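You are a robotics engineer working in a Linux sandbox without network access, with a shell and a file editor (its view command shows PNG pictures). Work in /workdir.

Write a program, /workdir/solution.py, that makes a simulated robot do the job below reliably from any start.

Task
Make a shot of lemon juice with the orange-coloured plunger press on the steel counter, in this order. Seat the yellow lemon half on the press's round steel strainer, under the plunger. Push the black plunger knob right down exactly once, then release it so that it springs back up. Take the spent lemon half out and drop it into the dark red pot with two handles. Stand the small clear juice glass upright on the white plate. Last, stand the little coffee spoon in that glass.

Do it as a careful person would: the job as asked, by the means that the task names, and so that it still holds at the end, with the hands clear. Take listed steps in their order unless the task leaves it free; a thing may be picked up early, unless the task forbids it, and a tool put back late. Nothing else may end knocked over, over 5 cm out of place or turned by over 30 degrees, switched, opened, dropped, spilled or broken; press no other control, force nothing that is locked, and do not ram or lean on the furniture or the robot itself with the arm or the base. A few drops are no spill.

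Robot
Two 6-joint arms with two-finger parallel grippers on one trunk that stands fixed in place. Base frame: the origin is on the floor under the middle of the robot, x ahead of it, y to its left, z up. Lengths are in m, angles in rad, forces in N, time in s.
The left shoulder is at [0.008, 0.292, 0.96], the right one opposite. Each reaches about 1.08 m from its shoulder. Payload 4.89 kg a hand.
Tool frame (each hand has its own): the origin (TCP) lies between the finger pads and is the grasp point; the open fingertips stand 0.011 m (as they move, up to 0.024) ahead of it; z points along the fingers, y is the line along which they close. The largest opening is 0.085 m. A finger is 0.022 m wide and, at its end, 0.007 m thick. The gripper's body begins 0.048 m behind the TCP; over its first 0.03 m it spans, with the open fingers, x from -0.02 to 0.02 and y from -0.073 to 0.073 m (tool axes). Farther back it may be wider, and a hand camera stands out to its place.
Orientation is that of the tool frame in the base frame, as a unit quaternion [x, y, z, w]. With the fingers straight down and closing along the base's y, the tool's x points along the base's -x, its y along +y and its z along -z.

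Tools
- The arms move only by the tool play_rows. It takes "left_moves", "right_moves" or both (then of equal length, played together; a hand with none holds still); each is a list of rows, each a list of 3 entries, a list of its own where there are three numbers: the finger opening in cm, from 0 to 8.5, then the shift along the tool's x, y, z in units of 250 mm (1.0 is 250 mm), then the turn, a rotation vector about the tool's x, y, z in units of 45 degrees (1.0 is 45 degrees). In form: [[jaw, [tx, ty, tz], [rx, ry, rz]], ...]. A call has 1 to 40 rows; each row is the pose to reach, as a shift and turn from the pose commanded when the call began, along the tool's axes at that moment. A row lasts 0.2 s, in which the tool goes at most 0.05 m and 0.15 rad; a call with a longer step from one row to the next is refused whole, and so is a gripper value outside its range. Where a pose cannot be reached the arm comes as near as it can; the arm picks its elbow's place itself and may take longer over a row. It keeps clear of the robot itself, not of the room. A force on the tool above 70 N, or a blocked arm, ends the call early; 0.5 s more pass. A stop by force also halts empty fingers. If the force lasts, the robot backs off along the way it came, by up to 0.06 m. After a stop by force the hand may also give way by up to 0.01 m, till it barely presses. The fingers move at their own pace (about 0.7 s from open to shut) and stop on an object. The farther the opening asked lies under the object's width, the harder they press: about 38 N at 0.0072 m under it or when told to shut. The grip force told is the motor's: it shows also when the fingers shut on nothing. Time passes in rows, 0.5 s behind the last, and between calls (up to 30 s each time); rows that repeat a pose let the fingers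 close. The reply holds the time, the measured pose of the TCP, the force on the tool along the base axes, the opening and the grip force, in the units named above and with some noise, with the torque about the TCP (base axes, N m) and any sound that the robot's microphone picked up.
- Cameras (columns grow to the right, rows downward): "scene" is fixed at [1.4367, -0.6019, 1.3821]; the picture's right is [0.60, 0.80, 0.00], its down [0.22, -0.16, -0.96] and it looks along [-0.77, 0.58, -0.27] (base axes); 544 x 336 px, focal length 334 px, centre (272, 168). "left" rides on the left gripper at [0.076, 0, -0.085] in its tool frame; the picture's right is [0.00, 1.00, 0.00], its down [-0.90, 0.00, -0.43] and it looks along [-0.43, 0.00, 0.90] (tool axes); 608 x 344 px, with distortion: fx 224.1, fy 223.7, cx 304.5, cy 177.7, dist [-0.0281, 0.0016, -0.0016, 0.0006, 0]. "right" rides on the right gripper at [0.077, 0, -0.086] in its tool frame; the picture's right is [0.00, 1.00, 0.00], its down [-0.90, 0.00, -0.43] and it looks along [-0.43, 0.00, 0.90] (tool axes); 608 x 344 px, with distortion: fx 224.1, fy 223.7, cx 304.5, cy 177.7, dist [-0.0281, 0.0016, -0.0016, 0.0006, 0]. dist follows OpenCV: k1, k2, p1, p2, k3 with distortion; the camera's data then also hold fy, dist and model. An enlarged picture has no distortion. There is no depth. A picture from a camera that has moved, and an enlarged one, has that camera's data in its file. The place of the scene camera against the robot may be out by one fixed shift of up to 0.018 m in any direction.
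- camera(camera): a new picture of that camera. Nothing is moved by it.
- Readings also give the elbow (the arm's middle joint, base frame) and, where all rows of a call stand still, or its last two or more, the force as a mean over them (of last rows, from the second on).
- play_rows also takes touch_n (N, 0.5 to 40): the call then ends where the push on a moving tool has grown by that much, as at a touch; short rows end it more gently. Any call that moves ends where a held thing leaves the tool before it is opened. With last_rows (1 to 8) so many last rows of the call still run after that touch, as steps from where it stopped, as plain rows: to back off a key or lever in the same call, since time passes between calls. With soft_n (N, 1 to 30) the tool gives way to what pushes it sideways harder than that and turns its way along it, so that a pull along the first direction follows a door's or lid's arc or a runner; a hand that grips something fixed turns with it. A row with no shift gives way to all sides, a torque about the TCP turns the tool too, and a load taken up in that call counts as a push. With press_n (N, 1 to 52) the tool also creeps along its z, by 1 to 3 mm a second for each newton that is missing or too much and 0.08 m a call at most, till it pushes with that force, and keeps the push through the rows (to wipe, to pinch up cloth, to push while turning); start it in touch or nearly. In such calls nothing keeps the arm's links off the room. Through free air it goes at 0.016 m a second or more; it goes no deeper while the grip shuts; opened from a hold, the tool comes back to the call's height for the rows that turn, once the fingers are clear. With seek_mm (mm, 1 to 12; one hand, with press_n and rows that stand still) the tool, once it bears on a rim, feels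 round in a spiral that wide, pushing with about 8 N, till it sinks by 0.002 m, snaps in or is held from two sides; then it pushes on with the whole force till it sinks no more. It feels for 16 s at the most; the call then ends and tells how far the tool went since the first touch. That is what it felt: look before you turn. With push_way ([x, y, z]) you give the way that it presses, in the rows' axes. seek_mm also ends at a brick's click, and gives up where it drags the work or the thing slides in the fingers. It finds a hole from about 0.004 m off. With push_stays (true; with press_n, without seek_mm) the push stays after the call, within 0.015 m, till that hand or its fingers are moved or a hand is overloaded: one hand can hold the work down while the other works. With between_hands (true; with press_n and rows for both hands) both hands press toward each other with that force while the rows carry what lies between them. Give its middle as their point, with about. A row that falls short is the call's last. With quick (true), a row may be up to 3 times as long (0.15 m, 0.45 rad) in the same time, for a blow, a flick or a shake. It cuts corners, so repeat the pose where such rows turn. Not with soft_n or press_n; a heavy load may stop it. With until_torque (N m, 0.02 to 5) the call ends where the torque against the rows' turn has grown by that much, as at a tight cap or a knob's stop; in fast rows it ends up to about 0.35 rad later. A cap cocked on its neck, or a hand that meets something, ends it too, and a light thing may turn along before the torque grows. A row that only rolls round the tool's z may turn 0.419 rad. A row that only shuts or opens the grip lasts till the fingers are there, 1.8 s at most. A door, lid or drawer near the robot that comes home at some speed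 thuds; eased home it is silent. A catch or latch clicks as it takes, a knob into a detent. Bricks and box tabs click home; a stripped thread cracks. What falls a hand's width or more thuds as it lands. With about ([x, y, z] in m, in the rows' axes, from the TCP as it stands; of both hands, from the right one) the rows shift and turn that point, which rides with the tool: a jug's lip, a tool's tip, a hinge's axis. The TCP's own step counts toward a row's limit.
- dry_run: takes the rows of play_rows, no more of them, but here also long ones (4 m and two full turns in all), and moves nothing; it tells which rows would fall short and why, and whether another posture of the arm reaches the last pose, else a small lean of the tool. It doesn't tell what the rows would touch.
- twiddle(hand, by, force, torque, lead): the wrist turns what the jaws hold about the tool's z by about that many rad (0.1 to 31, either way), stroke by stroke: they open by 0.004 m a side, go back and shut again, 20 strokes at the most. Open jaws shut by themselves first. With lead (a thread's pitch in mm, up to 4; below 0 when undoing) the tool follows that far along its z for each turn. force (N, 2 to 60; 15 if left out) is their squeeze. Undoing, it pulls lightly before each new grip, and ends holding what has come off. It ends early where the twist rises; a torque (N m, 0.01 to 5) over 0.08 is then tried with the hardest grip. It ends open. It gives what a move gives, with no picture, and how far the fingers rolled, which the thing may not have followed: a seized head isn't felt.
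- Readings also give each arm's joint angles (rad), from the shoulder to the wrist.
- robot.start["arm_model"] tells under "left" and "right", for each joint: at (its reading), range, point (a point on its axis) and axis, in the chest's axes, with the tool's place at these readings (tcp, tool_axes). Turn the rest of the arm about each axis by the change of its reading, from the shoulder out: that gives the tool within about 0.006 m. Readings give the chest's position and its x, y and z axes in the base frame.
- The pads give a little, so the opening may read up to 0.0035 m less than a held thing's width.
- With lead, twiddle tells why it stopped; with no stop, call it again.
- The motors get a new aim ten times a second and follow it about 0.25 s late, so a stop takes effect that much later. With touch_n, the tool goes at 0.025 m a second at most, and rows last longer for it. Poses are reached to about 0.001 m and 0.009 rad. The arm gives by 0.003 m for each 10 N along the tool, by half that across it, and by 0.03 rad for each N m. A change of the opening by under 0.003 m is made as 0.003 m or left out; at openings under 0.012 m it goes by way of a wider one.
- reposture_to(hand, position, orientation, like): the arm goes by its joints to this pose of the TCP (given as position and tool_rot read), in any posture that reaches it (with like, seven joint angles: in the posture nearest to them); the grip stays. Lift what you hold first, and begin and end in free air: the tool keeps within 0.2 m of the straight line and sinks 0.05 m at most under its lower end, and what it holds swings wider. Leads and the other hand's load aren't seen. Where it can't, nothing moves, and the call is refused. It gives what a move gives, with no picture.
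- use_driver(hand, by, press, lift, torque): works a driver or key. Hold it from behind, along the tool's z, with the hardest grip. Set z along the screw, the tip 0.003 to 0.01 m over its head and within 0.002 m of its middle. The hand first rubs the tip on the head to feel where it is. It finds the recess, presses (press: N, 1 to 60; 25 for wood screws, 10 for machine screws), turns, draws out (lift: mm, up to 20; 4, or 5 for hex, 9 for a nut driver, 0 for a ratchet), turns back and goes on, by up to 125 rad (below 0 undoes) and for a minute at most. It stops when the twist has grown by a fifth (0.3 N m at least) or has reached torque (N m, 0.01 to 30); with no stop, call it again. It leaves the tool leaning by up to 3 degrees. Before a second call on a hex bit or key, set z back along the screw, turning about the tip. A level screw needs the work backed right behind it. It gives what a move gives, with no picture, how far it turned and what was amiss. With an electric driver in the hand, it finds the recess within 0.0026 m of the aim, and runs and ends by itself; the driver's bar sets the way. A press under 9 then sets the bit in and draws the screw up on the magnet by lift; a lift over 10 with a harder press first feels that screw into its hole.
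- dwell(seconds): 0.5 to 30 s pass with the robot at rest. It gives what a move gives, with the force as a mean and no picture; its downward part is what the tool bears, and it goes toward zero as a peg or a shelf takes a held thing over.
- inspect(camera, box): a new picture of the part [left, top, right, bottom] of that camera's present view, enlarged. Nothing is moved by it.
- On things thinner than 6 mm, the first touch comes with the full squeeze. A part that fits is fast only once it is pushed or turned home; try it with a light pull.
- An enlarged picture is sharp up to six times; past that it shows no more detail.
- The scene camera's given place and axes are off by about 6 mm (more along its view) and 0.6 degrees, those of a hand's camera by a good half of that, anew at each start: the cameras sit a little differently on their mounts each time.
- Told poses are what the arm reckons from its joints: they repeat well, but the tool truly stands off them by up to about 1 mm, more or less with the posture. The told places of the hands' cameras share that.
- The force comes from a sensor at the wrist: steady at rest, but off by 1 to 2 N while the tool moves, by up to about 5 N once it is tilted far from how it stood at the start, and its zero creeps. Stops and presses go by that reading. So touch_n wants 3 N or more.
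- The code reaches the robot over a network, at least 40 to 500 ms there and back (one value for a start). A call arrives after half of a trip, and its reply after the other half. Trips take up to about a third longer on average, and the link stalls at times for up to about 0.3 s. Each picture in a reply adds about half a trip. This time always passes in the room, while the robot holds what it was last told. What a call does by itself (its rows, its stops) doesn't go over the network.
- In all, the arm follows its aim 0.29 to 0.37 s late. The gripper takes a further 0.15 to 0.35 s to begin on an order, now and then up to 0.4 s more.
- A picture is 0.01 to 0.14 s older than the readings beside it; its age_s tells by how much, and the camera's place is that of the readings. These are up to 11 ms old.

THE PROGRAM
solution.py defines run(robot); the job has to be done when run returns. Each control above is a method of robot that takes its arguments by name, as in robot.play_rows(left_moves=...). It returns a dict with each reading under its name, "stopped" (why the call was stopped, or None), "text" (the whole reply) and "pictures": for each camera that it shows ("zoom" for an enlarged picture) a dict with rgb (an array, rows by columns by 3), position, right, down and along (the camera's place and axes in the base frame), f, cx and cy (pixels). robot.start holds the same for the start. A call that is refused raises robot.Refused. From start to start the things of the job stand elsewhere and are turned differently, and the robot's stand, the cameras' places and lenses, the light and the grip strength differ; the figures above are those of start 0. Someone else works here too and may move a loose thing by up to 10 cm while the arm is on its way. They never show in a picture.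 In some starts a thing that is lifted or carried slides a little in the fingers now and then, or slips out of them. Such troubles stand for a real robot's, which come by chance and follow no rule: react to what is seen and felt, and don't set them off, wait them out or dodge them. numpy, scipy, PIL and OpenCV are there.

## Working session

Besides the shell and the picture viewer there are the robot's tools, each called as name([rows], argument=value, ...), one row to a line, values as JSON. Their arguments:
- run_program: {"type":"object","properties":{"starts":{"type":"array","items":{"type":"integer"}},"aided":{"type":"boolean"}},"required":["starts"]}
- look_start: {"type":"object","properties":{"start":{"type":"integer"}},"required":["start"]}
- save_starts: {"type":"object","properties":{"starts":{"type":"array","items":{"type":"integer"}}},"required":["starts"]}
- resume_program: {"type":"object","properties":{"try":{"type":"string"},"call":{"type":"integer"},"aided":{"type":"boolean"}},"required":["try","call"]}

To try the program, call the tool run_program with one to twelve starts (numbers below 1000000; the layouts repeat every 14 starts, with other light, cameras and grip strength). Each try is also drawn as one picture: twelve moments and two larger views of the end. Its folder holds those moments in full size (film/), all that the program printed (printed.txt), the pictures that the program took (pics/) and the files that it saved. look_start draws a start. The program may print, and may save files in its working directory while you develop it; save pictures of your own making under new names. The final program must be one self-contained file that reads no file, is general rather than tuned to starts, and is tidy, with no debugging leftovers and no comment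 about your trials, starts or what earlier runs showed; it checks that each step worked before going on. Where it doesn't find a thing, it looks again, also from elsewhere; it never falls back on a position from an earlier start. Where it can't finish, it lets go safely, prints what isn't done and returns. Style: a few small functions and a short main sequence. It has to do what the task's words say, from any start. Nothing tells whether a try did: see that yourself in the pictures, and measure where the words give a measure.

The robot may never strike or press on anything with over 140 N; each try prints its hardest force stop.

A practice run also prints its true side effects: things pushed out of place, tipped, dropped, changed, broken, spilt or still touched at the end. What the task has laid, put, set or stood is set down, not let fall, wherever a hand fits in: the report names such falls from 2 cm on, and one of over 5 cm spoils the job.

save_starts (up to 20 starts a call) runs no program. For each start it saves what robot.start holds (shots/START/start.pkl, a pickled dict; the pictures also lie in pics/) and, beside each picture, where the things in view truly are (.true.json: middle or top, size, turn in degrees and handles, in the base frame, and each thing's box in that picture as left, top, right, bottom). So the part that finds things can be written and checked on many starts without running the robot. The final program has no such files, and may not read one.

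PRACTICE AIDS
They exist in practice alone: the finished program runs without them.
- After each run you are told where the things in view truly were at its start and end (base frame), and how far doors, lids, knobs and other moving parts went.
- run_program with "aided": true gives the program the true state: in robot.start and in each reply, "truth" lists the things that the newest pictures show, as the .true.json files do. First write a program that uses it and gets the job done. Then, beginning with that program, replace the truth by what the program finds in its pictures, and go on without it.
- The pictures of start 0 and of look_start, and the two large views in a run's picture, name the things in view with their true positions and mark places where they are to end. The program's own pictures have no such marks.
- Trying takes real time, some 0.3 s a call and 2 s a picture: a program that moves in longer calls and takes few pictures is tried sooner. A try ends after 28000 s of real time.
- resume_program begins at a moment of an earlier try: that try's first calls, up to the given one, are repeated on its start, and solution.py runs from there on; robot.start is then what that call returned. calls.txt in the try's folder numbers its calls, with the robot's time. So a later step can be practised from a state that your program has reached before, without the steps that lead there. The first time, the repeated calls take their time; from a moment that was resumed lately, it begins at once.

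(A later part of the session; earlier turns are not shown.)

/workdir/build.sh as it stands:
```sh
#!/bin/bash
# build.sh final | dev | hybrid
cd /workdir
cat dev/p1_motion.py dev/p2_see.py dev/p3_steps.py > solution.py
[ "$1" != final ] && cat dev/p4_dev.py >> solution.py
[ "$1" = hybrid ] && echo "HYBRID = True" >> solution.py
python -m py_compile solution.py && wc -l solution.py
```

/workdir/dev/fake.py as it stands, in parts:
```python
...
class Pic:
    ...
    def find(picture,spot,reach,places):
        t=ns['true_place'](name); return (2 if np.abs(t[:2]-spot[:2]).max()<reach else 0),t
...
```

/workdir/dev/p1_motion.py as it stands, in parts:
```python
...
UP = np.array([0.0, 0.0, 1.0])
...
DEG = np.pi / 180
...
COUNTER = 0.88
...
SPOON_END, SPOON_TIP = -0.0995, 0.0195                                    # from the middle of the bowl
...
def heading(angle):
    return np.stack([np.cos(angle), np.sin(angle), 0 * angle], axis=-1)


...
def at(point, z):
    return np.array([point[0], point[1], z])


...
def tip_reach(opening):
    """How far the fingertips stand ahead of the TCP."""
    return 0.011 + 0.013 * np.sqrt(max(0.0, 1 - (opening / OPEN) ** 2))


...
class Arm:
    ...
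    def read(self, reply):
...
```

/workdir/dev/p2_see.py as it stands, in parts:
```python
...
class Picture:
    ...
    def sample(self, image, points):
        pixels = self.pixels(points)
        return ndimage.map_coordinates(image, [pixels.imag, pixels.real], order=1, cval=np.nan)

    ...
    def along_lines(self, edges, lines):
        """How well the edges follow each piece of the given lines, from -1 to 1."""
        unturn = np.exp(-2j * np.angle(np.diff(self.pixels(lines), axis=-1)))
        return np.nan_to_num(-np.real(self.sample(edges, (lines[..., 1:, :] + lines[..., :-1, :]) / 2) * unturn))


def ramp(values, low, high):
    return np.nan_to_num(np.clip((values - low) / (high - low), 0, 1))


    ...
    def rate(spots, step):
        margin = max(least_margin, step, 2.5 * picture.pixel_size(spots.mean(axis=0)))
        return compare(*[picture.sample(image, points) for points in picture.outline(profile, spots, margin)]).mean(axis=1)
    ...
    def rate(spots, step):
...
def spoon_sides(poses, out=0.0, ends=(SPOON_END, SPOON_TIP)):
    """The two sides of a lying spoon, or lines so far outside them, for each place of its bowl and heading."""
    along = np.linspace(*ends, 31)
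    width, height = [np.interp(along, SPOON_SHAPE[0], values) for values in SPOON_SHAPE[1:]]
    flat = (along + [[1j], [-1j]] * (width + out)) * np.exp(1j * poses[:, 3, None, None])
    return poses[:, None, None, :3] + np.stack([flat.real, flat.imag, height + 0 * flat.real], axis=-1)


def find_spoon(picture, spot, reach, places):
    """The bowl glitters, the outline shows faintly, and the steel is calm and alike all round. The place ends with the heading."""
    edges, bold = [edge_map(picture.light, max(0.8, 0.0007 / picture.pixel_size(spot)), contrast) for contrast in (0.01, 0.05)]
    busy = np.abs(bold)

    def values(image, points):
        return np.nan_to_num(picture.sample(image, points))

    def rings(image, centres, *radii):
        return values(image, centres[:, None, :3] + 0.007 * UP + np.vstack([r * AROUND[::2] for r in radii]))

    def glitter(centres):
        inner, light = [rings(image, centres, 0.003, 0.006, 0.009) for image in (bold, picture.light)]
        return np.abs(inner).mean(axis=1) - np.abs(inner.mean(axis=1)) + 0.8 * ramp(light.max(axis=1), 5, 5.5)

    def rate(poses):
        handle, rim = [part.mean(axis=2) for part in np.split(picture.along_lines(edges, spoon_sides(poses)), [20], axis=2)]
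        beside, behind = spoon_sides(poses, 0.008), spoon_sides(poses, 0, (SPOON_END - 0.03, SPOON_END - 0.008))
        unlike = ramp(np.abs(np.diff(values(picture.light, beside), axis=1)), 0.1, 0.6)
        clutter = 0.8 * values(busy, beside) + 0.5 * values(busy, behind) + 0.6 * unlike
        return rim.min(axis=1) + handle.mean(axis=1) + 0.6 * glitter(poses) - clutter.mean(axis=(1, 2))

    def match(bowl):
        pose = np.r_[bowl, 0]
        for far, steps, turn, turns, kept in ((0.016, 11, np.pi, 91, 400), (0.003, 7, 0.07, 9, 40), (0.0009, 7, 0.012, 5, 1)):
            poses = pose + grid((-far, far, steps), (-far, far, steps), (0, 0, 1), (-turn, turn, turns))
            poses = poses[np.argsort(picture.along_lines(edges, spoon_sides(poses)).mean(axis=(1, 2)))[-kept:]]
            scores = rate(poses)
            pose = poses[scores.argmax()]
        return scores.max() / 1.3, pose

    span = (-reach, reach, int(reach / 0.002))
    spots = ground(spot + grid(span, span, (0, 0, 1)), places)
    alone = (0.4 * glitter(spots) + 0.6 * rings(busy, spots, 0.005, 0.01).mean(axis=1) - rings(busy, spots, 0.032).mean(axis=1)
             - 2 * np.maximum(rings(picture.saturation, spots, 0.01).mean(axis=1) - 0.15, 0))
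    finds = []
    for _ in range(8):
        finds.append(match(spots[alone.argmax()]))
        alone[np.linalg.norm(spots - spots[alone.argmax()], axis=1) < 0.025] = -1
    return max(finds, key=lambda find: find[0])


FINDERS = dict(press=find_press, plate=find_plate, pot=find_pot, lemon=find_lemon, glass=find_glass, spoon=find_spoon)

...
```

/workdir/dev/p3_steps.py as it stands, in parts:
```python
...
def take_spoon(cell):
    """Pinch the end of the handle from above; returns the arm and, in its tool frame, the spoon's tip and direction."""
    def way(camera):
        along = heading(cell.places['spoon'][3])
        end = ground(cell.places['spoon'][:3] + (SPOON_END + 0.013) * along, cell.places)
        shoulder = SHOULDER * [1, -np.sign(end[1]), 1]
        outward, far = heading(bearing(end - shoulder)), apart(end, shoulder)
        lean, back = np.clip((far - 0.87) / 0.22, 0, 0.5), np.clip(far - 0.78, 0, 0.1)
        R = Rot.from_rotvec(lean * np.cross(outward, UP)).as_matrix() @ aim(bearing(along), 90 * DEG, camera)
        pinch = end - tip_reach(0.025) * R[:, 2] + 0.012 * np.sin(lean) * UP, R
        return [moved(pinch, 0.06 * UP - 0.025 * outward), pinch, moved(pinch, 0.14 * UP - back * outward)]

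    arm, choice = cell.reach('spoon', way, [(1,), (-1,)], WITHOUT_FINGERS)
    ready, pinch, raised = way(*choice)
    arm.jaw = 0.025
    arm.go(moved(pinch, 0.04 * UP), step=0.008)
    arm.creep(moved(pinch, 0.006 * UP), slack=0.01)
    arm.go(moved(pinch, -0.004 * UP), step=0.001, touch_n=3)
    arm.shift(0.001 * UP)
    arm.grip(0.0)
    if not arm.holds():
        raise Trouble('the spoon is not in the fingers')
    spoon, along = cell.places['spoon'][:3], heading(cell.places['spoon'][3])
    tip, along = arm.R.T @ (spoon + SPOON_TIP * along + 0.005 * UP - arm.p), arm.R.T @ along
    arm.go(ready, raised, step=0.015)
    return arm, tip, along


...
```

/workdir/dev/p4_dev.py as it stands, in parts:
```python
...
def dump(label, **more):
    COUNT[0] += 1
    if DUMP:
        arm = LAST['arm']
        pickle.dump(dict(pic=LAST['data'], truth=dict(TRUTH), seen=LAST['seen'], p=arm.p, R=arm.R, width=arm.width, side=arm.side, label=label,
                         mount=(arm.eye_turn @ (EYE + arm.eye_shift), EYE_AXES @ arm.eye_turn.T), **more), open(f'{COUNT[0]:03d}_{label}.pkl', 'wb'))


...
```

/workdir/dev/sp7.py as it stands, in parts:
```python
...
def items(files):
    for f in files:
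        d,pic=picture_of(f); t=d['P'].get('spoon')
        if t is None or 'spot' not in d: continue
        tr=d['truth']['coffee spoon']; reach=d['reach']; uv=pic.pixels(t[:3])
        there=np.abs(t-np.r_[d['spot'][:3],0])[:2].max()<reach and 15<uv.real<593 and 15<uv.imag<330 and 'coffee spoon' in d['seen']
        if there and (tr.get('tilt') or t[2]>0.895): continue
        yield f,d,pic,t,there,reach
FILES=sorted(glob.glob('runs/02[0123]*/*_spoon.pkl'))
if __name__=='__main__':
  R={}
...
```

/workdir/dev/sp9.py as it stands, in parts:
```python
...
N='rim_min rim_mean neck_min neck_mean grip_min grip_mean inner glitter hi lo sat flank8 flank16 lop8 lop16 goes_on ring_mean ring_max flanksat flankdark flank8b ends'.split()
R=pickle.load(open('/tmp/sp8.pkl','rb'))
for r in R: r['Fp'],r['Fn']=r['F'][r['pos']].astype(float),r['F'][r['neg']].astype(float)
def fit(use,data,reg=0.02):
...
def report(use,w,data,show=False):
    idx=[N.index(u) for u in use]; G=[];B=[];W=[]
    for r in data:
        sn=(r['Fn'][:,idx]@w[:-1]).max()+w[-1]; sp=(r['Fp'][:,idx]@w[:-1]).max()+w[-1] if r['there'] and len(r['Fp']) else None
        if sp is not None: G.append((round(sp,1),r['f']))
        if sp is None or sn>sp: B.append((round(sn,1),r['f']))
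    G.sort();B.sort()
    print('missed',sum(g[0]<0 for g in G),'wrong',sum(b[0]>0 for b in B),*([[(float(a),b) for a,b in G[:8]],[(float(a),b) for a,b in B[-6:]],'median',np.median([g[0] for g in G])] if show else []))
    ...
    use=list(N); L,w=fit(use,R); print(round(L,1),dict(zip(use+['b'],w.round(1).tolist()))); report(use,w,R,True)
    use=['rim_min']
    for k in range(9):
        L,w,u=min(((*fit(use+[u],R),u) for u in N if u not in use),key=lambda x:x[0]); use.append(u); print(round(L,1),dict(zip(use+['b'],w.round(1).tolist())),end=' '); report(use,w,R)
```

View /tmp/a.png

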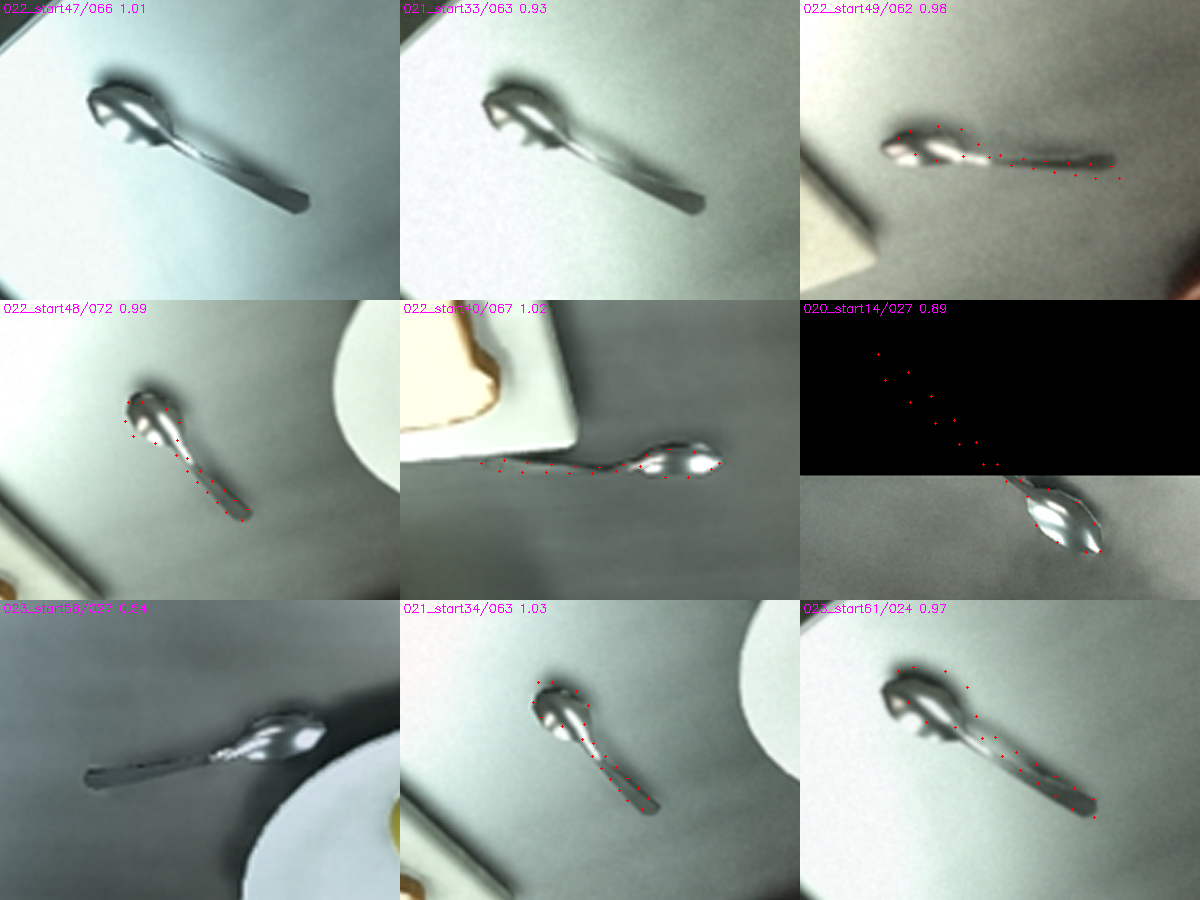

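```bash
cd /workdir; cat > dev/sp12.py <<'E'
import sys,re; sys.path.insert(0,'dev')
from sp7 import *
from multiprocessing import Pool
src=open('dev/p2_see.py').read(); src=src[src.index('def find_spoon'):src.index('FINDERS = ')]
src=src.replace("finds.append(match(spots[alone.argmax()]))","finds.append((*match(spots[alone.argmax()]),alone.max()))").replace("return max(finds, key=lambda find: find[0])","return finds,locals()").replace("def find_spoon","def fs").replace("range(8)","range(10)")
exec(src)
def work(f):
    for f,d,picture,t,there,reach in items([f]):
        finds,L=fs(picture,at(d['spot'],COUNTER),reach,d.get('places',{})); poses=np.array([x[1] for x in finds]); S,rings,edges,bold,busy=[L[k] for k in('values','rings','edges','bold','busy')]
        al=picture.along_lines(edges,spoon_sides(poses)); F={}
        for n,part in (('rim',al[...,20:]),('neck',al[...,12:20]),('grip',al[...,:12]),('handle',al[...,:20])): m=part.mean(2); F[n+'_min'],F[n+'_mean']=m.min(1),m.mean(1)
        inn=rings(bold,poses,0.003,0.006,0.009); Li=rings(picture.light,poses,0.003,0.006,0.009); f8,f16=spoon_sides(poses,0.008),spoon_sides(poses,0.016); l8,l16=S(picture.light,f8),S(picture.light,f16)
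        be=np.nan_to_num(picture.sample(busy, poses[:,None,:3] + 0.007 * UP + 0.032 * heading(poses[:,3:] + np.linspace(-2.4, 2.4, 40))),nan=1)
        F.update(rate=np.array([x[0] for x in finds]),alone=np.array([x[2] for x in finds]),inner=np.abs(inn).mean(1),glitter=np.abs(inn).mean(1)-np.abs(inn.mean(1)),hi=ramp(Li.max(1),5,5.5),lo=ramp(Li.max(1)-Li.min(1),0,1.2),
          sat=np.maximum(rings(picture.saturation,poses,0.008).mean(1)-0.15,0),flank8=S(busy,f8).mean(axis=(1,2)),flank16=S(busy,f16).mean(axis=(1,2)),lop8=ramp(np.abs(l8[:,0]-l8[:,1]),0.1,0.6).mean(1),lop16=ramp(np.abs(l16[:,0]-l16[:,1]),0.1,0.6).mean(1),
          ring_mean=be.mean(1),ring_max=be.max(1),flanksat=np.maximum(S(picture.saturation,f8)-0.2,0).mean(axis=(1,2)),flankdark=ramp(l8,4.2,3.4).mean(axis=(1,2)),ends=S(busy,spoon_sides(poses,0,(SPOON_END-0.03,SPOON_END-0.008))).mean(axis=(1,2)))
        e=np.linalg.norm(poses[:,:2]-t[:2],axis=1); dy=np.abs((poses[:,3]-t[3]+np.pi)%(2*np.pi)-np.pi)/DEG
        return dict(f=f[5:-10],N=list(F),F=np.array(list(F.values())).T,pos=(e<0.02)&(dy<12),neg=(e>=0.02)|(dy>=12),there=there,P=poses,t=t)
if __name__=='__main__':
    R=[r for r in Pool(2).map(work,FILES,4) if r]; pickle.dump(R,open('/tmp/sp12.pkl','wb'))
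    print([r['f'] for r in R if r['there'] and not r['pos'].any()])
E
time OMP_NUM_THREADS=1 timeout 570 python dev/sp12.py
```

```text
['022_start44/099']
real	6m11.395s
user	11m23.461s
sys	0m40.978s
```

```bash
cd /workdir; sed -e "s#/tmp/sp8.pkl#/tmp/sp12.pkl#" -e "s/^for r in R: r\['Fp'\]/N=R[0]['N']\nfor r in R: r['Fp']/" -e "s/use=\['rim_min'\]/use=['rate']/" -e "s/range(9)/range(5)/" -e "s/report(use,w,R)$/report(use,w,R,True)/" dev/sp9.py > dev/sp13.py; OMP_NUM_THREADS=1 python dev/sp13.py | sed "s/0[0-9][0-9]_start//g; s/'//g"
```

```text
11.3 {rim_min: 4.6, rim_mean: 4.7, neck_min: -3.2, neck_mean: -2.4, grip_min: 0.9, grip_mean: 0.8, handle_min: -1.2, handle_mean: -0.5, rate: 9.8, alone: 7.7, inner: -1.3, glitter: 6.6, hi: 1.8, lo: 1.9, sat: -0.9, flank8: -3.1, flank16: 0.1, lop8: -1.1, lop16: -1.1, ring_mean: 1.4, ring_max: -0.1, flanksat: -0.7, flankdark: -1.1, ends: -1.0, b: -18.0}
missed 0 wrong 0 [(0.2, 58/029), (1.1, 44/111), (1.2, 44/113), (1.2, 59/053), (2.1, 36/086), (2.2, 48/072), (2.4, 40/067), (2.5, 44/107)] [(-4.4, 44/106), (-4.2, 34/066), (-3.9, 44/099), (-3.0, 26/029), (-2.9, 27/029), (-2.1, 38/061)] median 6.2
23.9 {rate: 19.4, neck_mean: -9.7, b: -12.8} missed 1 wrong 0 [(-0.6, 40/067), (0.0, 44/111), (0.0, 44/113), (0.2, 44/107), (0.4, 59/053), (0.6, 49/062), (0.7, 58/029), (1.0, 59/038)] [(-3.8, 32/066), (-3.5, 51/066), (-3.3, 44/106), (-2.8, 26/029), (-2.5, 27/029), (-2.4, 38/061)] median 5.4
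18.0 {rate: 16.1, neck_mean: -7.7, alone: 10.6, b: -17.5} missed 1 wrong 0 [(-0.8, 58/029), (0.8, 59/053), (0.9, 44/111), (1.3, 44/113), (1.4, 59/038), (1.5, 36/086), (1.5, 40/067), (1.5, 44/107)] [(-4.0, 44/099), (-4.0, 44/106), (-3.9, 34/066), (-3.0, 26/029), (-2.7, 27/029), (-2.1, 38/061)] median 5.6
16.1 {rate: 15.6, neck_mean: -6.9, alone: 8.7, glitter: 5.4, b: -17.1} missed 1 wrong 0 [(-0.5, 58/029), (0.6, 59/053), (1.1, 44/111), (1.4, 44/107), (1.5, 36/086), (1.8, 14/027), (1.8, 59/038), (1.9, 44/098)] [(-4.3, 44/106), (-3.9, 51/066), (-3.5, 26/029), (-3.1, 27/029), (-3.1, 44/099), (-2.8, 38/061)] median 5.95
13.8 {rate: 12.9, neck_mean: -6.9, alone: 8.1, glitter: 6.6, rim_mean: 5.6, b: -17.2} missed 1 wrong 0 [(-0.3, 58/029), (0.9, 59/053), (1.2, 44/111), (1.6, 44/113), (2.0, 44/107), (2.2, 48/072), (2.3, 49/062), (2.4, 36/086)] [(-3.6, 44/106), (-3.6, 51/066), (-3.2, 34/066), (-2.4, 26/029), (-2.2, 27/029), (-2.0, 38/061)] median 5.95
13.2 {rate: 13.2, neck_mean: -3.8, alone: 7.9, glitter: 6.4, rim_mean: 5.9, neck_min: -3.5, b: -17.5} missed 1 wrong 0 [(-0.3, 58/029), (0.9, 59/053), (1.1, 44/111), (1.5, 44/113), (2.3, 44/107), (2.3, 48/072), (2.4, 44/098), (2.4, 61/029)] [(-3.8, 36/073), (-3.7, 51/066), (-3.5, 34/066), (-2.4, 26/029), (-2.3, 27/029), (-2.2, 38/061)] median 5.9
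```

```bash
cd /workdir; cat > /tmp/s14.py <<'E'
import sys; sys.path.insert(0,'dev')
from sp13 import *
for r in R:
    for k in('Fp','Fn'):
        F=r[k]; c=lambda n:F[:,N.index(n)]
        g=c('glitter')+0.8*c('hi'); cl=0.8*c('flank8')+0.5*c('ends')+0.6*c('lop8')
        r[k]=np.c_[F,g,cl,c('rim_min')+0.5*c('grip_mean')+0.7*g-cl+0.7*c('alone'),c('rim_min')+0.4*c('handle_mean')+0.7*g-cl+0.7*c('alone')]
N=N+['glit','clutter','A','B']
import sp13; sp13.N=N
for use in (['rim_min','grip_mean','glit','clutter','alone'],['rim_min','handle_mean','glit','clutter','alone'],['A'],['B']):
    L,w=fit(use,R); print(round(L,1),dict(zip(use+['b'],w.round(1).tolist()))); report(use,w,R,True)
E
OMP_NUM_THREADS=1 python /tmp/s14.py | sed "s/0[0-9][0-9]_start//g; s/'//g"
```

```text
17.8 {rim_min: 12.0, grip_mean: 2.7, glit: 9.4, clutter: -9.4, alone: 10.0, b: -18.7}
missed 1 wrong 0 [(-0.9, 58/029), (0.6, 44/111), (1.4, 59/053), (1.6, 48/072), (1.7, 24/026), (1.7, 36/086), (1.7, 44/113), (1.8, 33/063)] [(-3.2, 44/099), (-3.1, 44/106), (-2.9, 34/066), (-2.4, 26/029), (-2.0, 27/029), (-1.6, 38/061)] median 5.35
18.6 {rim_min: 12.2, handle_mean: 1.7, glit: 9.2, clutter: -9.1, alone: 10.8, b: -18.6}
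missed 1 wrong 0 [(-1.0, 58/029), (0.9, 44/111), (1.3, 48/072), (1.5, 33/063), (1.6, 24/026), (1.6, 36/086), (1.7, 59/053), (1.8, 44/113)] [(-2.9, 44/106), (-2.8, 34/066), (-2.6, 44/099), (-2.5, 26/029), (-2.1, 27/029), (-1.5, 38/061)] median 5.3
11.6 {A: 16.1, b: -24.0}
missed 1 wrong 0 [(-0.7, 58/029), (0.6, 44/111), (1.4, 59/053), (1.5, 44/113), (1.8, 44/107), (2.1, 49/062), (2.2, 14/027), (2.2, 48/072)] [(-4.7, 44/106), (-4.6, 44/099), (-4.5, 34/066), (-3.6, 26/029), (-2.9, 27/029), (-2.7, 38/061)] median 7.3
12.6 {B: 16.0, b: -22.9}
missed 1 wrong 0 [(-0.8, 58/029), (1.0, 44/111), (1.1, 48/072), (1.5, 33/063), (1.6, 44/113), (1.6, 61/020), (1.7, 49/062), (1.8, 36/086)] [(-4.5, 34/066), (-4.1, 44/099), (-3.9, 26/029), (-3.8, 44/106), (-3.0, 27/029), (-2.6, 38/061)] median 7.1
```

```bash
cd /workdir; python - <<'E'
s=open('dev/p2_see.py').read()
s=s.replace("""        handle, rim = [part.mean(axis=2) for part in np.split(picture.along_lines(edges, spoon_sides(poses)), [20], axis=2)]
""","""        handle, _, rim = [part.mean(axis=2) for part in np.split(picture.along_lines(edges, spoon_sides(poses)), [12, 20], axis=2)]
""")
s=s.replace("return rim.min(axis=1) + handle.mean(axis=1) + 0.6 * glitter(poses)","return rim.min(axis=1) + 0.6 * handle.mean(axis=1) + 0.7 * glitter(poses)")
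s=s.replace("return scores.max() / 1.3, pose","return scores.max(), pose")
s=s.replace("""    for _ in range(8):
        finds.append(match(spots[alone.argmax()]))
""","""    for _ in range(10):
        score, pose = match(spots[alone.argmax()])
        finds.append(((score + 0.7 * alone.max()) / 1.52, pose))
""")
open('dev/p2_see.py','w').write(s)
E
time OMP_NUM_THREADS=1 timeout 575 python dev/sp10.py
```

```text
good 146 1.33 [(0.99, '023/58/029'), (1.03, '022/44/111'), (1.04, '022/44/106'), (1.07, '020/14/027'), (1.07, '023/59/053'), (1.08, '022/44/107'), (1.08, '022/44/113'), (1.1, '022/44/098'), (1.1, '023/59/038'), (1.11, '020/18/027'), (1.12, '022/40/067'), (1.13, '021/30/068'), (1.13, '021/33/063'), (1.13, '021/36/086')]
false [(0.82, '021/34/066'), (0.82, '023/63/021'), (0.88, '020/26/029'), (0.9, '022/44/099'), (0.91, '020/27/029'), (0.91, '021/38/061'), (1.2, '021/36/082'), (1.21, '022/40/072')]
not found [(1.2, '021/36/082'), (1.21, '022/40/072'), (0.9, '022/44/099')]
far lat [ 1.9  5.4 10.6] lon [ 1.5  5.2 10.1] lowest 0.99
near lat [0.5 2.1 8.5] lon [1.  3.3 5.5] lowest 1.1
dt 3.4248537923036357
real	7m24.801s
user	13m38.355s
sys	0m45.191s
```

```bash
cd /workdir; python - <<'E'
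s=open('dev/p2_see.py').read()
a=s.index("            poses = poses[np.argsort(picture"); b=s.index("    span = (-reach, reach, int(reach / 0.002))")
s=s[:a]+"""            fits = picture.along_lines(edges, spoon_sides(poses)).mean(axis=(1, 2))
            best = np.argsort(fits)[-kept:]
            pose = poses[best[np.argmax(fits[best] + rate(poses[best]))]]
        return rate(pose[None])[0], pose

"""+s[b:]
s=s.replace("0.6 * handle.mean(axis=1) + 0.7","0.5 * handle.mean(axis=1) + 0.7").replace("/ 1.52, pose","/ 1.45, pose")
open('dev/p2_see.py','w').write(s)
E
time OMP_NUM_THREADS=1 timeout 575 python dev/sp10.py
```

```text
good 148 1.34 [(0.93, '022/40/067'), (1.0, '023/58/029'), (1.05, '022/44/111'), (1.07, '022/44/106'), (1.08, '023/61/020'), (1.09, '023/59/053'), (1.1, '022/44/107'), (1.1, '022/44/113'), (1.12, '020/14/027'), (1.13, '020/24/026'), (1.13, '021/36/086'), (1.13, '022/48/072'), (1.13, '023/59/038'), (1.14, '020/18/027')]
false [(0.8, '021/36/073'), (0.8, '023/63/021'), (0.81, '022/47/069'), (0.83, '021/34/066'), (0.87, '020/26/029'), (0.88, '022/44/099'), (0.9, '020/27/029'), (0.91, '021/38/061')]
not found [(0.88, '022/44/099')]
far lat [ 1.7  5.2 10.6] lon [1.4 4.6 8.9] lowest 0.93
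near lat [0.6 2.1 7.7] lon [1.  2.8 3.8] lowest 1.13
dt 3.3978197159974473
real	7m21.310s
user	13m21.970s
sys	0m48.687s
```

```bash
cd /workdir; python - <<'E'
s=open('dev/p3_steps.py').read()
s=s.replace("pinch = end - tip_reach(0.025) * R[:, 2]","pinch = end - tip_reach(0.03) * R[:, 2]").replace("    arm.jaw = 0.025\n","    arm.jaw = 0.03\n")
open('dev/p3_steps.py','w').write(s)
E
(for i in 0 1 2 3 4 5 6 7 8 9 10 11 12 13; do python dev/fake.py $i & [ $((i%2)) = 1 ] && wait; done; wait) | grep -c -v -E "Not done|there is|Error|!!!"; ./build.sh dev
```

```text
0
1107 solution.py
```

run_program(starts=[52,53,54,55,56,57,60,62,64,65,72,73], aided=true)

```text
start 52: the program ran to its end; ended at 373 s after 205 calls; force stops 0; side effects: none; picture: runs/024_start52/film.png
truly, at the start (base frame, m): lemon half middle [1.021, -0.218, 0.902], turned 9.0 degrees; citrus press strainer top [0.93, -0.01, 1.034], turned 90.0 degrees; citrus press plunger middle [0.93, -0.01, 1.193], slid to -0.0 (shut 0.0, open 0.086); enamel pot middle [0.866, 0.32, 0.94], turned -103.0 degrees; small glass middle [0.93, -0.01, 0.942], turned -90.0 degrees; serving platter middle [0.982, -0.225, 0.894], turned 9.0 degrees; coffee spoon middle [0.894, -0.508, 0.885], turned 38.0 degrees
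truly, at the end (base frame, m): lemon half middle [0.898, 0.312, 0.895], turned 41.0 degrees; citrus press strainer top [0.93, -0.01, 1.034], turned 90.0 degrees; citrus press plunger middle [0.93, -0.01, 1.193], slid to -0.0 (shut 0.0, open 0.086); enamel pot middle [0.866, 0.32, 0.94], turned -103.0 degrees; small glass middle [0.93, -0.01, 0.942], turned -90.0 degrees; serving platter middle [0.982, -0.225, 0.894], turned 9.0 degrees; coffee spoon middle [0.894, -0.508, 0.885], turned 38.0 degrees
truly, parts that move: citrus press plunger slides from 0 (shut) to 86 (open) mm: -0 at the start, -0 to 73.8 on the way, -0 at the end; napkin drawer slides from 0 (shut) to 400 (open) mm: 0 at the start, 0 to 0 on the way, 0 at the end; alioli pump head slides from 0 (shut) to 30 (open) mm: -0 at the start, -0 to -0 on the way, -0 at the end; brava sauce pump head slides from 0 (shut) to 30 (open) mm: -0 at the start, -0 to -0 on the way, -0 at the end; roll drawer slides from 0 (shut) to 400 (open) mm: 0 at the start, 0 to 0 on the way, 0 at the end
seat the lemon: stopped in row 5 (right hand): the held thing left the tool
stand the glass on the plate: the way is not clear
stand the glass on the plate: the way is not clear
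stand the glass on the plate: the way is not clear
stand the glass on the plate: the way is not clear
stand the glass on the plate: the way is not clear
Not done: stand the glass on the plate
Not done: stand the spoon in the glass

start 53: the program ran to its end; ended at 154 s after 91 calls; force stops 0; side effects: none; picture: runs/024_start53/film.png
truly, at the start (base frame, m): lemon half middle [0.696, -0.289, 0.902], turned 8.0 degrees; citrus press strainer top [0.78, 0.04, 1.034], turned 90.0 degrees; citrus press plunger middle [0.78, 0.04, 1.193], slid to -0.0 (shut 0.0, open 0.086); enamel pot middle [0.742, 0.428, 0.94], turned -82.0 degrees; small glass middle [0.797, 0.076, 0.942], turned -149.0 degrees; serving platter middle [0.656, -0.295, 0.894], turned 8.0 degrees; coffee spoon middle [0.584, -0.48, 0.884], turned 1.0 degrees
truly, at the end (base frame, m): lemon half middle [0.696, -0.289, 0.902], turned 8.0 degrees; citrus press strainer top [0.78, 0.04, 1.034], turned 90.0 degrees; citrus press plunger middle [0.78, 0.04, 1.193], slid to -0.0 (shut 0.0, open 0.086); enamel pot middle [0.742, 0.428, 0.94], turned -82.0 degrees; small glass middle [0.797, 0.076, 0.942], turned -149.0 degrees; serving platter middle [0.656, -0.295, 0.894], turned 8.0 degrees; coffee spoon middle [0.584, -0.48, 0.884], turned 1.0 degrees
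truly, parts that move: citrus press plunger slides from 0 (shut) to 86 (open) mm: -0 at the start, -0 to -0 on the way, -0 at the end; napkin drawer slides from 0 (shut) to 400 (open) mm: 0 at the start, 0 to 0 on the way, 0 at the end
put the glass under the spout: the way is not clear
put the glass under the spout: the way is not clear
put the glass under the spout: the way is not clear
put the glass under the spout: the way is not clear
put the glass under the spout: the way is not clear
Not done: put the glass under the spout
Not done: seat the lemon
Not done: push the plunger once
Not done: see the juice and the plunger up
Not done: drop the lemon into the pot
Not done: stand the glass on the plate
Not done: stand the spoon in the glass

start 54: the program ran to its end; ended at 186 s after 91 calls; force stops 0; side effects: none; picture: runs/024_start54/film.png
truly, at the start (base frame, m): lemon half middle [0.84, -0.114, 0.902], turned 82.0 degrees; citrus press strainer top [0.93, 0.09, 1.034], turned 90.0 degrees; citrus press plunger middle [0.93, 0.09, 1.193], slid to -0.0 (shut 0.0, open 0.086); enamel pot middle [0.957, 0.464, 0.94], turned -159.0 degrees; small glass middle [0.891, 0.097, 0.942], turned -109.0 degrees; serving platter middle [0.834, -0.154, 0.894], turned 82.0 degrees; coffee spoon middle [0.95, -0.474, 0.885], turned 89.0 degrees
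truly, at the end (base frame, m): lemon half middle [0.84, -0.114, 0.902], turned 82.0 degrees; citrus press strainer top [0.93, 0.09, 1.034], turned 90.0 degrees; citrus press plunger middle [0.93, 0.09, 1.193], slid to -0.0 (shut 0.0, open 0.086); enamel pot middle [0.957, 0.464, 0.94], turned -159.0 degrees; small glass middle [0.891, 0.097, 0.942], turned -109.0 degrees; serving platter middle [0.834, -0.154, 0.894], turned 82.0 degrees; coffee spoon middle [0.95, -0.474, 0.885], turned 89.0 degrees
truly, parts that move: citrus press plunger slides from 0 (shut) to 86 (open) mm: -0 at the start, -0 to -0 on the way, -0 at the end; napkin drawer slides from 0 (shut) to 400 (open) mm: 0 at the start, 0 to 0 on the way, 0 at the end
put the glass under the spout: the way is not clear
put the glass under the spout: the way is not clear
put the glass under the spout: the way is not clear
put the glass under the spout: the way is not clear
put the glass under the spout: the way is not clear
Not done: put the glass under the spout
Not done: seat the lemon
Not done: push the plunger once
Not done: see the juice and the plunger up
Not done: drop the lemon into the pot
Not done: stand the glass on the plate
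Not done: stand the spoon in the glass

start 55: the program ran to its end; ended at 141 s after 90 calls; force stops 0; side effects: none; picture: runs/024_start55/film.png
truly, at the start (base frame, m): lemon half middle [0.806, -0.121, 0.902], turned -162.0 degrees; citrus press strainer top [0.93, 0.09, 1.034], turned 90.0 degrees; citrus press plunger middle [0.93, 0.09, 1.193], slid to -0.0 (shut 0.0, open 0.086); enamel pot middle [0.956, 0.396, 0.94], turned 1.0 degrees; small glass middle [0.896, 0.075, 0.942], turned 98.0 degrees; serving platter middle [0.844, -0.109, 0.894], turned -162.0 degrees; coffee spoon middle [0.901, -0.382, 0.885], turned -116.0 degrees
truly, at the end (base frame, m): lemon half middle [0.806, -0.121, 0.902], turned -162.0 degrees; citrus press strainer top [0.93, 0.09, 1.034], turned 90.0 degrees; citrus press plunger middle [0.93, 0.09, 1.193], slid to -0.0 (shut 0.0, open 0.086); enamel pot middle [0.956, 0.396, 0.94], turned 1.0 degrees; small glass middle [0.896, 0.075, 0.942], turned 98.0 degrees; serving platter middle [0.844, -0.109, 0.894], turned -162.0 degrees; coffee spoon middle [0.901, -0.382, 0.885], turned -116.0 degrees
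truly, parts that move: citrus press plunger slides from 0 (shut) to 86 (open) mm: -0 at the start, -0 to -0 on the way, -0 at the end; napkin drawer slides from 0 (shut) to 400 (open) mm: 0 at the start, 0 to 0 on the way, 0 at the end
put the glass under the spout: the way is not clear
put the glass under the spout: the way is not clear
put the glass under the spout: the way is not clear
put the glass under the spout: the way is not clear
put the glass under the spout: the way is not clear
Not done: put the glass under the spout
Not done: seat the lemon
Not done: push the plunger once
Not done: see the juice and the plunger up
Not done: drop the lemon into the pot
Not done: stand the glass on the plate
Not done: stand the spoon in the glass

start 56: the program ran to its end; ended at 169 s after 85 calls; force stops 0; side effects: none; picture: runs/024_start56/film.png
truly, at the start (base frame, m): lemon half middle [0.744, -0.206, 0.902], turned -83.0 degrees; citrus press strainer top [0.88, 0.04, 1.034], turned 90.0 degrees; citrus press plunger middle [0.88, 0.04, 1.193], slid to -0.0 (shut 0.0, open 0.086); enamel pot middle [0.774, 0.434, 0.94], turned -40.0 degrees; small glass middle [0.923, 0.05, 0.942], turned -157.0 degrees; serving platter middle [0.739, -0.167, 0.894], turned -83.0 degrees; coffee spoon middle [0.716, -0.408, 0.885], turned 67.0 degrees
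truly, at the end (base frame, m): lemon half middle [0.744, -0.206, 0.902], turned -83.0 degrees; citrus press strainer top [0.88, 0.04, 1.034], turned 90.0 degrees; citrus press plunger middle [0.88, 0.04, 1.193], slid to -0.0 (shut 0.0, open 0.086); enamel pot middle [0.774, 0.434, 0.94], turned -40.0 degrees; small glass middle [0.923, 0.05, 0.942], turned -157.0 degrees; serving platter middle [0.739, -0.167, 0.894], turned -83.0 degrees; coffee spoon middle [0.716, -0.408, 0.885], turned 67.0 degrees
truly, parts that move: citrus press plunger slides from 0 (shut) to 86 (open) mm: -0 at the start, -0 to -0 on the way, -0 at the end; napkin drawer slides from 0 (shut) to 400 (open) mm: 0 at the start, 0 to 0 on the way, 0 at the end
put the glass under the spout: the way is not clear
put the glass under the spout: the way is not clear
put the glass under the spout: the way is not clear
put the glass under the spout: the way is not clear
put the glass under the spout: the way is not clear
Not done: put the glass under the spout
Not done: seat the lemon
Not done: push the plunger once
Not done: see the juice and the plunger up
Not done: drop the lemon into the pot
Not done: stand the glass on the plate
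Not done: stand the spoon in the glass

start 57: the program ran to its end; ended at 319 s after 193 calls; force stops 0; side effects: none; picture: runs/024_start57/film.png
truly, at the start (base frame, m): lemon half middle [0.759, -0.176, 0.902], turned -158.0 degrees; citrus press strainer top [0.78, 0.04, 1.034], turned 90.0 degrees; citrus press plunger middle [0.78, 0.04, 1.193], slid to -0.0 (shut 0.0, open 0.086); enamel pot middle [0.698, 0.429, 0.94], turned 82.0 degrees; small glass middle [0.78, 0.04, 0.942], turned -90.0 degrees; serving platter middle [0.796, -0.162, 0.894], turned -158.0 degrees; coffee spoon middle [0.722, -0.457, 0.885], turned 160.0 degrees
truly, at the end (base frame, m): citrus press strainer top [0.78, 0.04, 1.034], turned 90.0 degrees; citrus press plunger middle [0.78, 0.04, 1.193], slid to -0.0 (shut 0.0, open 0.086); enamel pot middle [0.698, 0.429, 0.94], turned 82.0 degrees; small glass middle [0.78, 0.04, 0.942], turned -90.0 degrees; serving platter middle [0.796, -0.162, 0.894], turned -158.0 degrees; coffee spoon middle [0.722, -0.457, 0.885], turned 160.0 degrees
truly, parts that move: citrus press plunger slides from 0 (shut) to 86 (open) mm: -0 at the start, -0 to 74.4 on the way, -0 at the end; napkin drawer slides from 0 (shut) to 400 (open) mm: 0 at the start, 0 to 0 on the way, 0 at the end; alioli pump head slides from 0 (shut) to 30 (open) mm: -0 at the start, -0 to -0 on the way, -0 at the end; brava sauce pump head slides from 0 (shut) to 30 (open) mm: -0 at the start, -0 to -0 on the way, -0 at the end; roll drawer slides from 0 (shut) to 400 (open) mm: 0 at the start, 0 to 0 on the way, 0 at the end
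stand the glass on the plate: the way is not clear
stand the glass on the plate: the way is not clear
stand the glass on the plate: the way is not clear
stand the glass on the plate: the way is not clear
stand the glass on the plate: the way is not clear
Not done: stand the glass on the plate
Not done: stand the spoon in the glass

start 60: the program ran to its end; ended at 158 s after 88 calls; force stops 0; side effects: none; picture: runs/024_start60/film.png
truly, at the start (base frame, m): lemon half middle [0.711, -0.045, 0.902], turned 117.0 degrees; citrus press strainer top [0.83, 0.19, 1.034], turned 90.0 degrees; citrus press plunger middle [0.83, 0.19, 1.193], slid to -0.0 (shut 0.0, open 0.086); enamel pot middle [0.771, 0.507, 0.94], turned -55.0 degrees; small glass middle [0.787, 0.182, 0.942], turned -18.0 degrees; serving platter middle [0.729, -0.081, 0.894], turned 117.0 degrees; coffee spoon middle [0.776, -0.296, 0.885], turned 32.0 degrees
truly, at the end (base frame, m): lemon half middle [0.711, -0.045, 0.902], turned 117.0 degrees; citrus press strainer top [0.83, 0.19, 1.034], turned 90.0 degrees; citrus press plunger middle [0.83, 0.19, 1.193], slid to -0.0 (shut 0.0, open 0.086); enamel pot middle [0.771, 0.507, 0.94], turned -55.0 degrees; small glass middle [0.787, 0.182, 0.942], turned -18.0 degrees; serving platter middle [0.729, -0.081, 0.894], turned 117.0 degrees; coffee spoon middle [0.776, -0.296, 0.885], turned 32.0 degrees; heat lamp switch middle [0.819, 0.5, 1.432], turned to -30.0 degrees (shut -30.0, open 30.0)
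truly, parts that move: citrus press plunger slides from 0 (shut) to 86 (open) mm: -0 at the start, -0 to -0 on the way, -0 at the end; heat lamp switch turns from -30 (shut) to 30 (open) degrees: -30 at the start, -30 to -30 on the way, -30 at the end; napkin drawer slides from 0 (shut) to 400 (open) mm: 0 at the start, 0 to 0 on the way, 0 at the end
put the glass under the spout: the way is not clear
put the glass under the spout: the way is not clear
put the glass under the spout: the way is not clear
put the glass under the spout: the way is not clear
put the glass under the spout: the way is not clear
Not done: put the glass under the spout
Not done: seat the lemon
Not done: push the plunger once
Not done: see the juice and the plunger up
Not done: drop the lemon into the pot
Not done: stand the glass on the plate
Not done: stand the spoon in the glass

start 62: the program ran to its end; ended at 176 s after 91 calls; force stops 0; side effects: none; picture: runs/024_start62/film.png
truly, at the start (base frame, m): lemon half middle [0.881, -0.372, 0.902], turned 22.0 degrees; citrus press strainer top [0.93, -0.11, 1.034], turned 90.0 degrees; citrus press plunger middle [0.93, -0.11, 1.193], slid to -0.0 (shut 0.0, open 0.086); enamel pot middle [0.894, 0.209, 0.94], turned 175.0 degrees; small glass middle [0.946, -0.076, 0.942], turned 37.0 degrees; serving platter middle [0.844, -0.388, 0.894], turned 22.0 degrees; coffee spoon middle [0.833, -0.577, 0.885], turned -180.0 degrees
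truly, at the end (base frame, m): lemon half middle [0.881, -0.372, 0.902], turned 22.0 degrees; citrus press strainer top [0.93, -0.11, 1.034], turned 90.0 degrees; citrus press plunger middle [0.93, -0.11, 1.193], slid to -0.0 (shut 0.0, open 0.086); enamel pot middle [0.894, 0.209, 0.94], turned 175.0 degrees; small glass middle [0.946, -0.076, 0.942], turned 37.0 degrees; serving platter middle [0.844, -0.388, 0.894], turned 22.0 degrees; coffee spoon middle [0.833, -0.577, 0.885], turned -180.0 degrees
truly, parts that move: citrus press plunger slides from 0 (shut) to 86 (open) mm: -0 at the start, -0 to -0 on the way, -0 at the end; napkin drawer slides from 0 (shut) to 400 (open) mm: 0 at the start, 0 to 0 on the way, 0 at the end
put the glass under the spout: the way is not clear
put the glass under the spout: the way is not clear
put the glass under the spout: the way is not clear
put the glass under the spout: the way is not clear
put the glass under the spout: the way is not clear
Not done: put the glass under the spout
Not done: seat the lemon
Not done: push the plunger once
Not done: see the juice and the plunger up
Not done: drop the lemon into the pot
Not done: stand the glass on the plate
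Not done: stand the spoon in the glass

start 64: the program ran to its end; ended at 135 s after 87 calls; force stops 0; side effects: none; picture: runs/024_start64/film.png
truly, at the start (base frame, m): lemon half middle [0.864, -0.048, 0.902], turned 79.0 degrees; citrus press strainer top [0.98, 0.09, 1.034], turned 90.0 degrees; citrus press plunger middle [0.98, 0.09, 1.193], slid to -0.0 (shut 0.0, open 0.086); enamel pot middle [0.898, 0.327, 0.94], turned 34.0 degrees; small glass middle [0.933, 0.098, 0.942], turned 11.0 degrees; serving platter middle [0.856, -0.088, 0.894], turned 79.0 degrees; coffee spoon middle [0.846, -0.35, 0.885], turned -83.0 degrees
truly, at the end (base frame, m): lemon half middle [0.864, -0.048, 0.902], turned 79.0 degrees; citrus press strainer top [0.98, 0.09, 1.034], turned 90.0 degrees; citrus press plunger middle [0.98, 0.09, 1.193], slid to -0.0 (shut 0.0, open 0.086); enamel pot middle [0.898, 0.327, 0.94], turned 34.0 degrees; small glass middle [0.933, 0.098, 0.942], turned 11.0 degrees; serving platter middle [0.856, -0.088, 0.894], turned 79.0 degrees; coffee spoon middle [0.846, -0.35, 0.885], turned -83.0 degrees
truly, parts that move: citrus press plunger slides from 0 (shut) to 86 (open) mm: -0 at the start, -0 to -0 on the way, -0 at the end; napkin drawer slides from 0 (shut) to 400 (open) mm: 0 at the start, 0 to 0 on the way, 0 at the end
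put the glass under the spout: the way is not clear
put the glass under the spout: the way is not clear
put the glass under the spout: the way is not clear
put the glass under the spout: the way is not clear
put the glass under the spout: the way is not clear
Not done: put the glass under the spout
Not done: seat the lemon
Not done: push the plunger once
Not done: see the juice and the plunger up
Not done: drop the lemon into the pot
Not done: stand the glass on the plate
Not done: stand the spoon in the glass

start 65: the program ran to its end; ended at 329 s after 189 calls; force stops 0; side effects: none; picture: runs/024_start65/film.png
truly, at the start (base frame, m): lemon half middle [0.896, -0.185, 0.902], turned -102.0 degrees; citrus press strainer top [0.83, 0.04, 1.034], turned 90.0 degrees; citrus press plunger middle [0.83, 0.04, 1.193], slid to -0.0 (shut 0.0, open 0.086); enamel pot middle [0.738, 0.29, 0.94], turned 166.0 degrees; small glass middle [0.83, 0.04, 0.942], turned -90.0 degrees; serving platter middle [0.904, -0.146, 0.894], turned -102.0 degrees; coffee spoon middle [0.793, -0.361, 0.885], turned -58.0 degrees
truly, at the end (base frame, m): lemon half middle [0.772, 0.287, 0.894], turned -115.0 degrees; citrus press strainer top [0.83, 0.04, 1.034], turned 90.0 degrees; citrus press plunger middle [0.83, 0.04, 1.193], slid to -0.0 (shut 0.0, open 0.086); enamel pot middle [0.738, 0.29, 0.94], turned 166.0 degrees; small glass middle [0.83, 0.04, 0.942], turned -90.0 degrees; serving platter middle [0.904, -0.146, 0.894], turned -102.0 degrees; coffee spoon middle [0.793, -0.361, 0.885], turned -58.0 degrees
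truly, parts that move: citrus press plunger slides from 0 (shut) to 86 (open) mm: -0 at the start, -0 to 75.2 on the way, -0 at the end; napkin drawer slides from 0 (shut) to 400 (open) mm: 0 at the start, 0 to 0 on the way, 0 at the end; alioli pump head slides from 0 (shut) to 30 (open) mm: -0 at the start, -0 to -0 on the way, -0 at the end; brava sauce pump head slides from 0 (shut) to 30 (open) mm: -0 at the start, -0 to -0 on the way, -0 at the end; roll drawer slides from 0 (shut) to 400 (open) mm: 0 at the start, 0 to 0 on the way, 0 at the end
stand the glass on the plate: the way is not clear
stand the glass on the plate: the way is not clear
stand the glass on the plate: the way is not clear
stand the glass on the plate: the way is not clear
stand the glass on the plate: the way is not clear
Not done: stand the glass on the plate
Not done: stand the spoon in the glass

start 72: the program ran to its end; ended at 144 s after 94 calls; force stops 0; side effects: none; picture: runs/024_start72/film.png
truly, at the start (base frame, m): lemon half middle [0.759, -0.28, 0.902], turned -166.0 degrees; citrus press strainer top [0.88, -0.06, 1.034], turned 90.0 degrees; citrus press plunger middle [0.88, -0.06, 1.193], slid to -0.0 (shut 0.0, open 0.086); enamel pot middle [0.976, 0.323, 0.94], turned -74.0 degrees; small glass middle [0.902, -0.028, 0.942], turned 121.0 degrees; serving platter middle [0.798, -0.27, 0.894], turned -166.0 degrees; coffee spoon middle [0.875, -0.478, 0.885], turned 114.0 degrees
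truly, at the end (base frame, m): lemon half middle [0.759, -0.28, 0.902], turned -166.0 degrees; citrus press strainer top [0.88, -0.06, 1.034], turned 90.0 degrees; citrus press plunger middle [0.88, -0.06, 1.193], slid to -0.0 (shut 0.0, open 0.086); enamel pot middle [0.976, 0.323, 0.94], turned -74.0 degrees; small glass middle [0.902, -0.028, 0.942], turned 121.0 degrees; serving platter middle [0.798, -0.27, 0.894], turned -166.0 degrees; coffee spoon middle [0.875, -0.478, 0.885], turned 114.0 degrees
truly, parts that move: citrus press plunger slides from 0 (shut) to 86 (open) mm: -0 at the start, -0 to -0 on the way, -0 at the end; brava sauce pump head slides from 0 (shut) to 30 (open) mm: -0 at the start, -0 to -0 on the way, -0 at the end; napkin drawer slides from 0 (shut) to 400 (open) mm: 0 at the start, 0 to 0 on the way, 0 at the end
put the glass under the spout: the way is not clear
put the glass under the spout: the way is not clear
put the glass under the spout: the way is not clear
put the glass under the spout: the way is not clear
put the glass under the spout: the way is not clear
Not done: put the glass under the spout
Not done: seat the lemon
Not done: push the plunger once
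Not done: see the juice and the plunger up
Not done: drop the lemon into the pot
Not done: stand the glass on the plate
Not done: stand the spoon in the glass

start 73: the program ran to its end; ended at 340 s after 190 calls; force stops 0; side effects: none; picture: runs/024_start73/film.png
truly, at the start (base frame, m): lemon half middle [0.807, -0.172, 0.902], turned 69.0 degrees; citrus press strainer top [0.83, -0.01, 1.034], turned 90.0 degrees; citrus press plunger middle [0.83, -0.01, 1.193], slid to -0.0 (shut 0.0, open 0.086); enamel pot middle [0.764, 0.302, 0.94], turned 142.0 degrees; small glass middle [0.83, -0.01, 0.942], turned -90.0 degrees; serving platter middle [0.793, -0.209, 0.894], turned 69.0 degrees; coffee spoon middle [0.702, -0.476, 0.885], turned 128.0 degrees
truly, at the end (base frame, m): lemon half middle [0.789, 0.305, 0.898], turned 80.0 degrees; citrus press strainer top [0.83, -0.01, 1.034], turned 90.0 degrees; citrus press plunger middle [0.83, -0.01, 1.193], slid to -0.0 (shut 0.0, open 0.086); enamel pot middle [0.764, 0.302, 0.94], turned 142.0 degrees; small glass middle [0.83, -0.01, 0.942], turned -90.0 degrees; serving platter middle [0.793, -0.209, 0.894], turned 69.0 degrees; coffee spoon middle [0.702, -0.476, 0.885], turned 128.0 degrees
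truly, parts that move: citrus press plunger slides from 0 (shut) to 86 (open) mm: -0 at the start, -0 to 76.4 on the way, -0 at the end; brava sauce pump head slides from 0 (shut) to 30 (open) mm: -0 at the start, -0 to -0 on the way, -0 at the end; alioli pump head slides from 0 (shut) to 30 (open) mm: -0 at the start, -0 to -0 on the way, -0 at the end; napkin drawer slides from 0 (shut) to 400 (open) mm: 0 at the start, 0 to 0 on the way, 0 at the end; roll drawer slides from 0 (shut) to 400 (open) mm: 0 at the start, 0 to 0 on the way, 0 at the end
stand the glass on the plate: the way is not clear
stand the glass on the plate: the way is not clear
stand the glass on the plate: the way is not clear
stand the glass on the plate: the way is not clear
stand the glass on the plate: the way is not clear
Not done: stand the glass on the plate
Not done: stand the spoon in the glass
```

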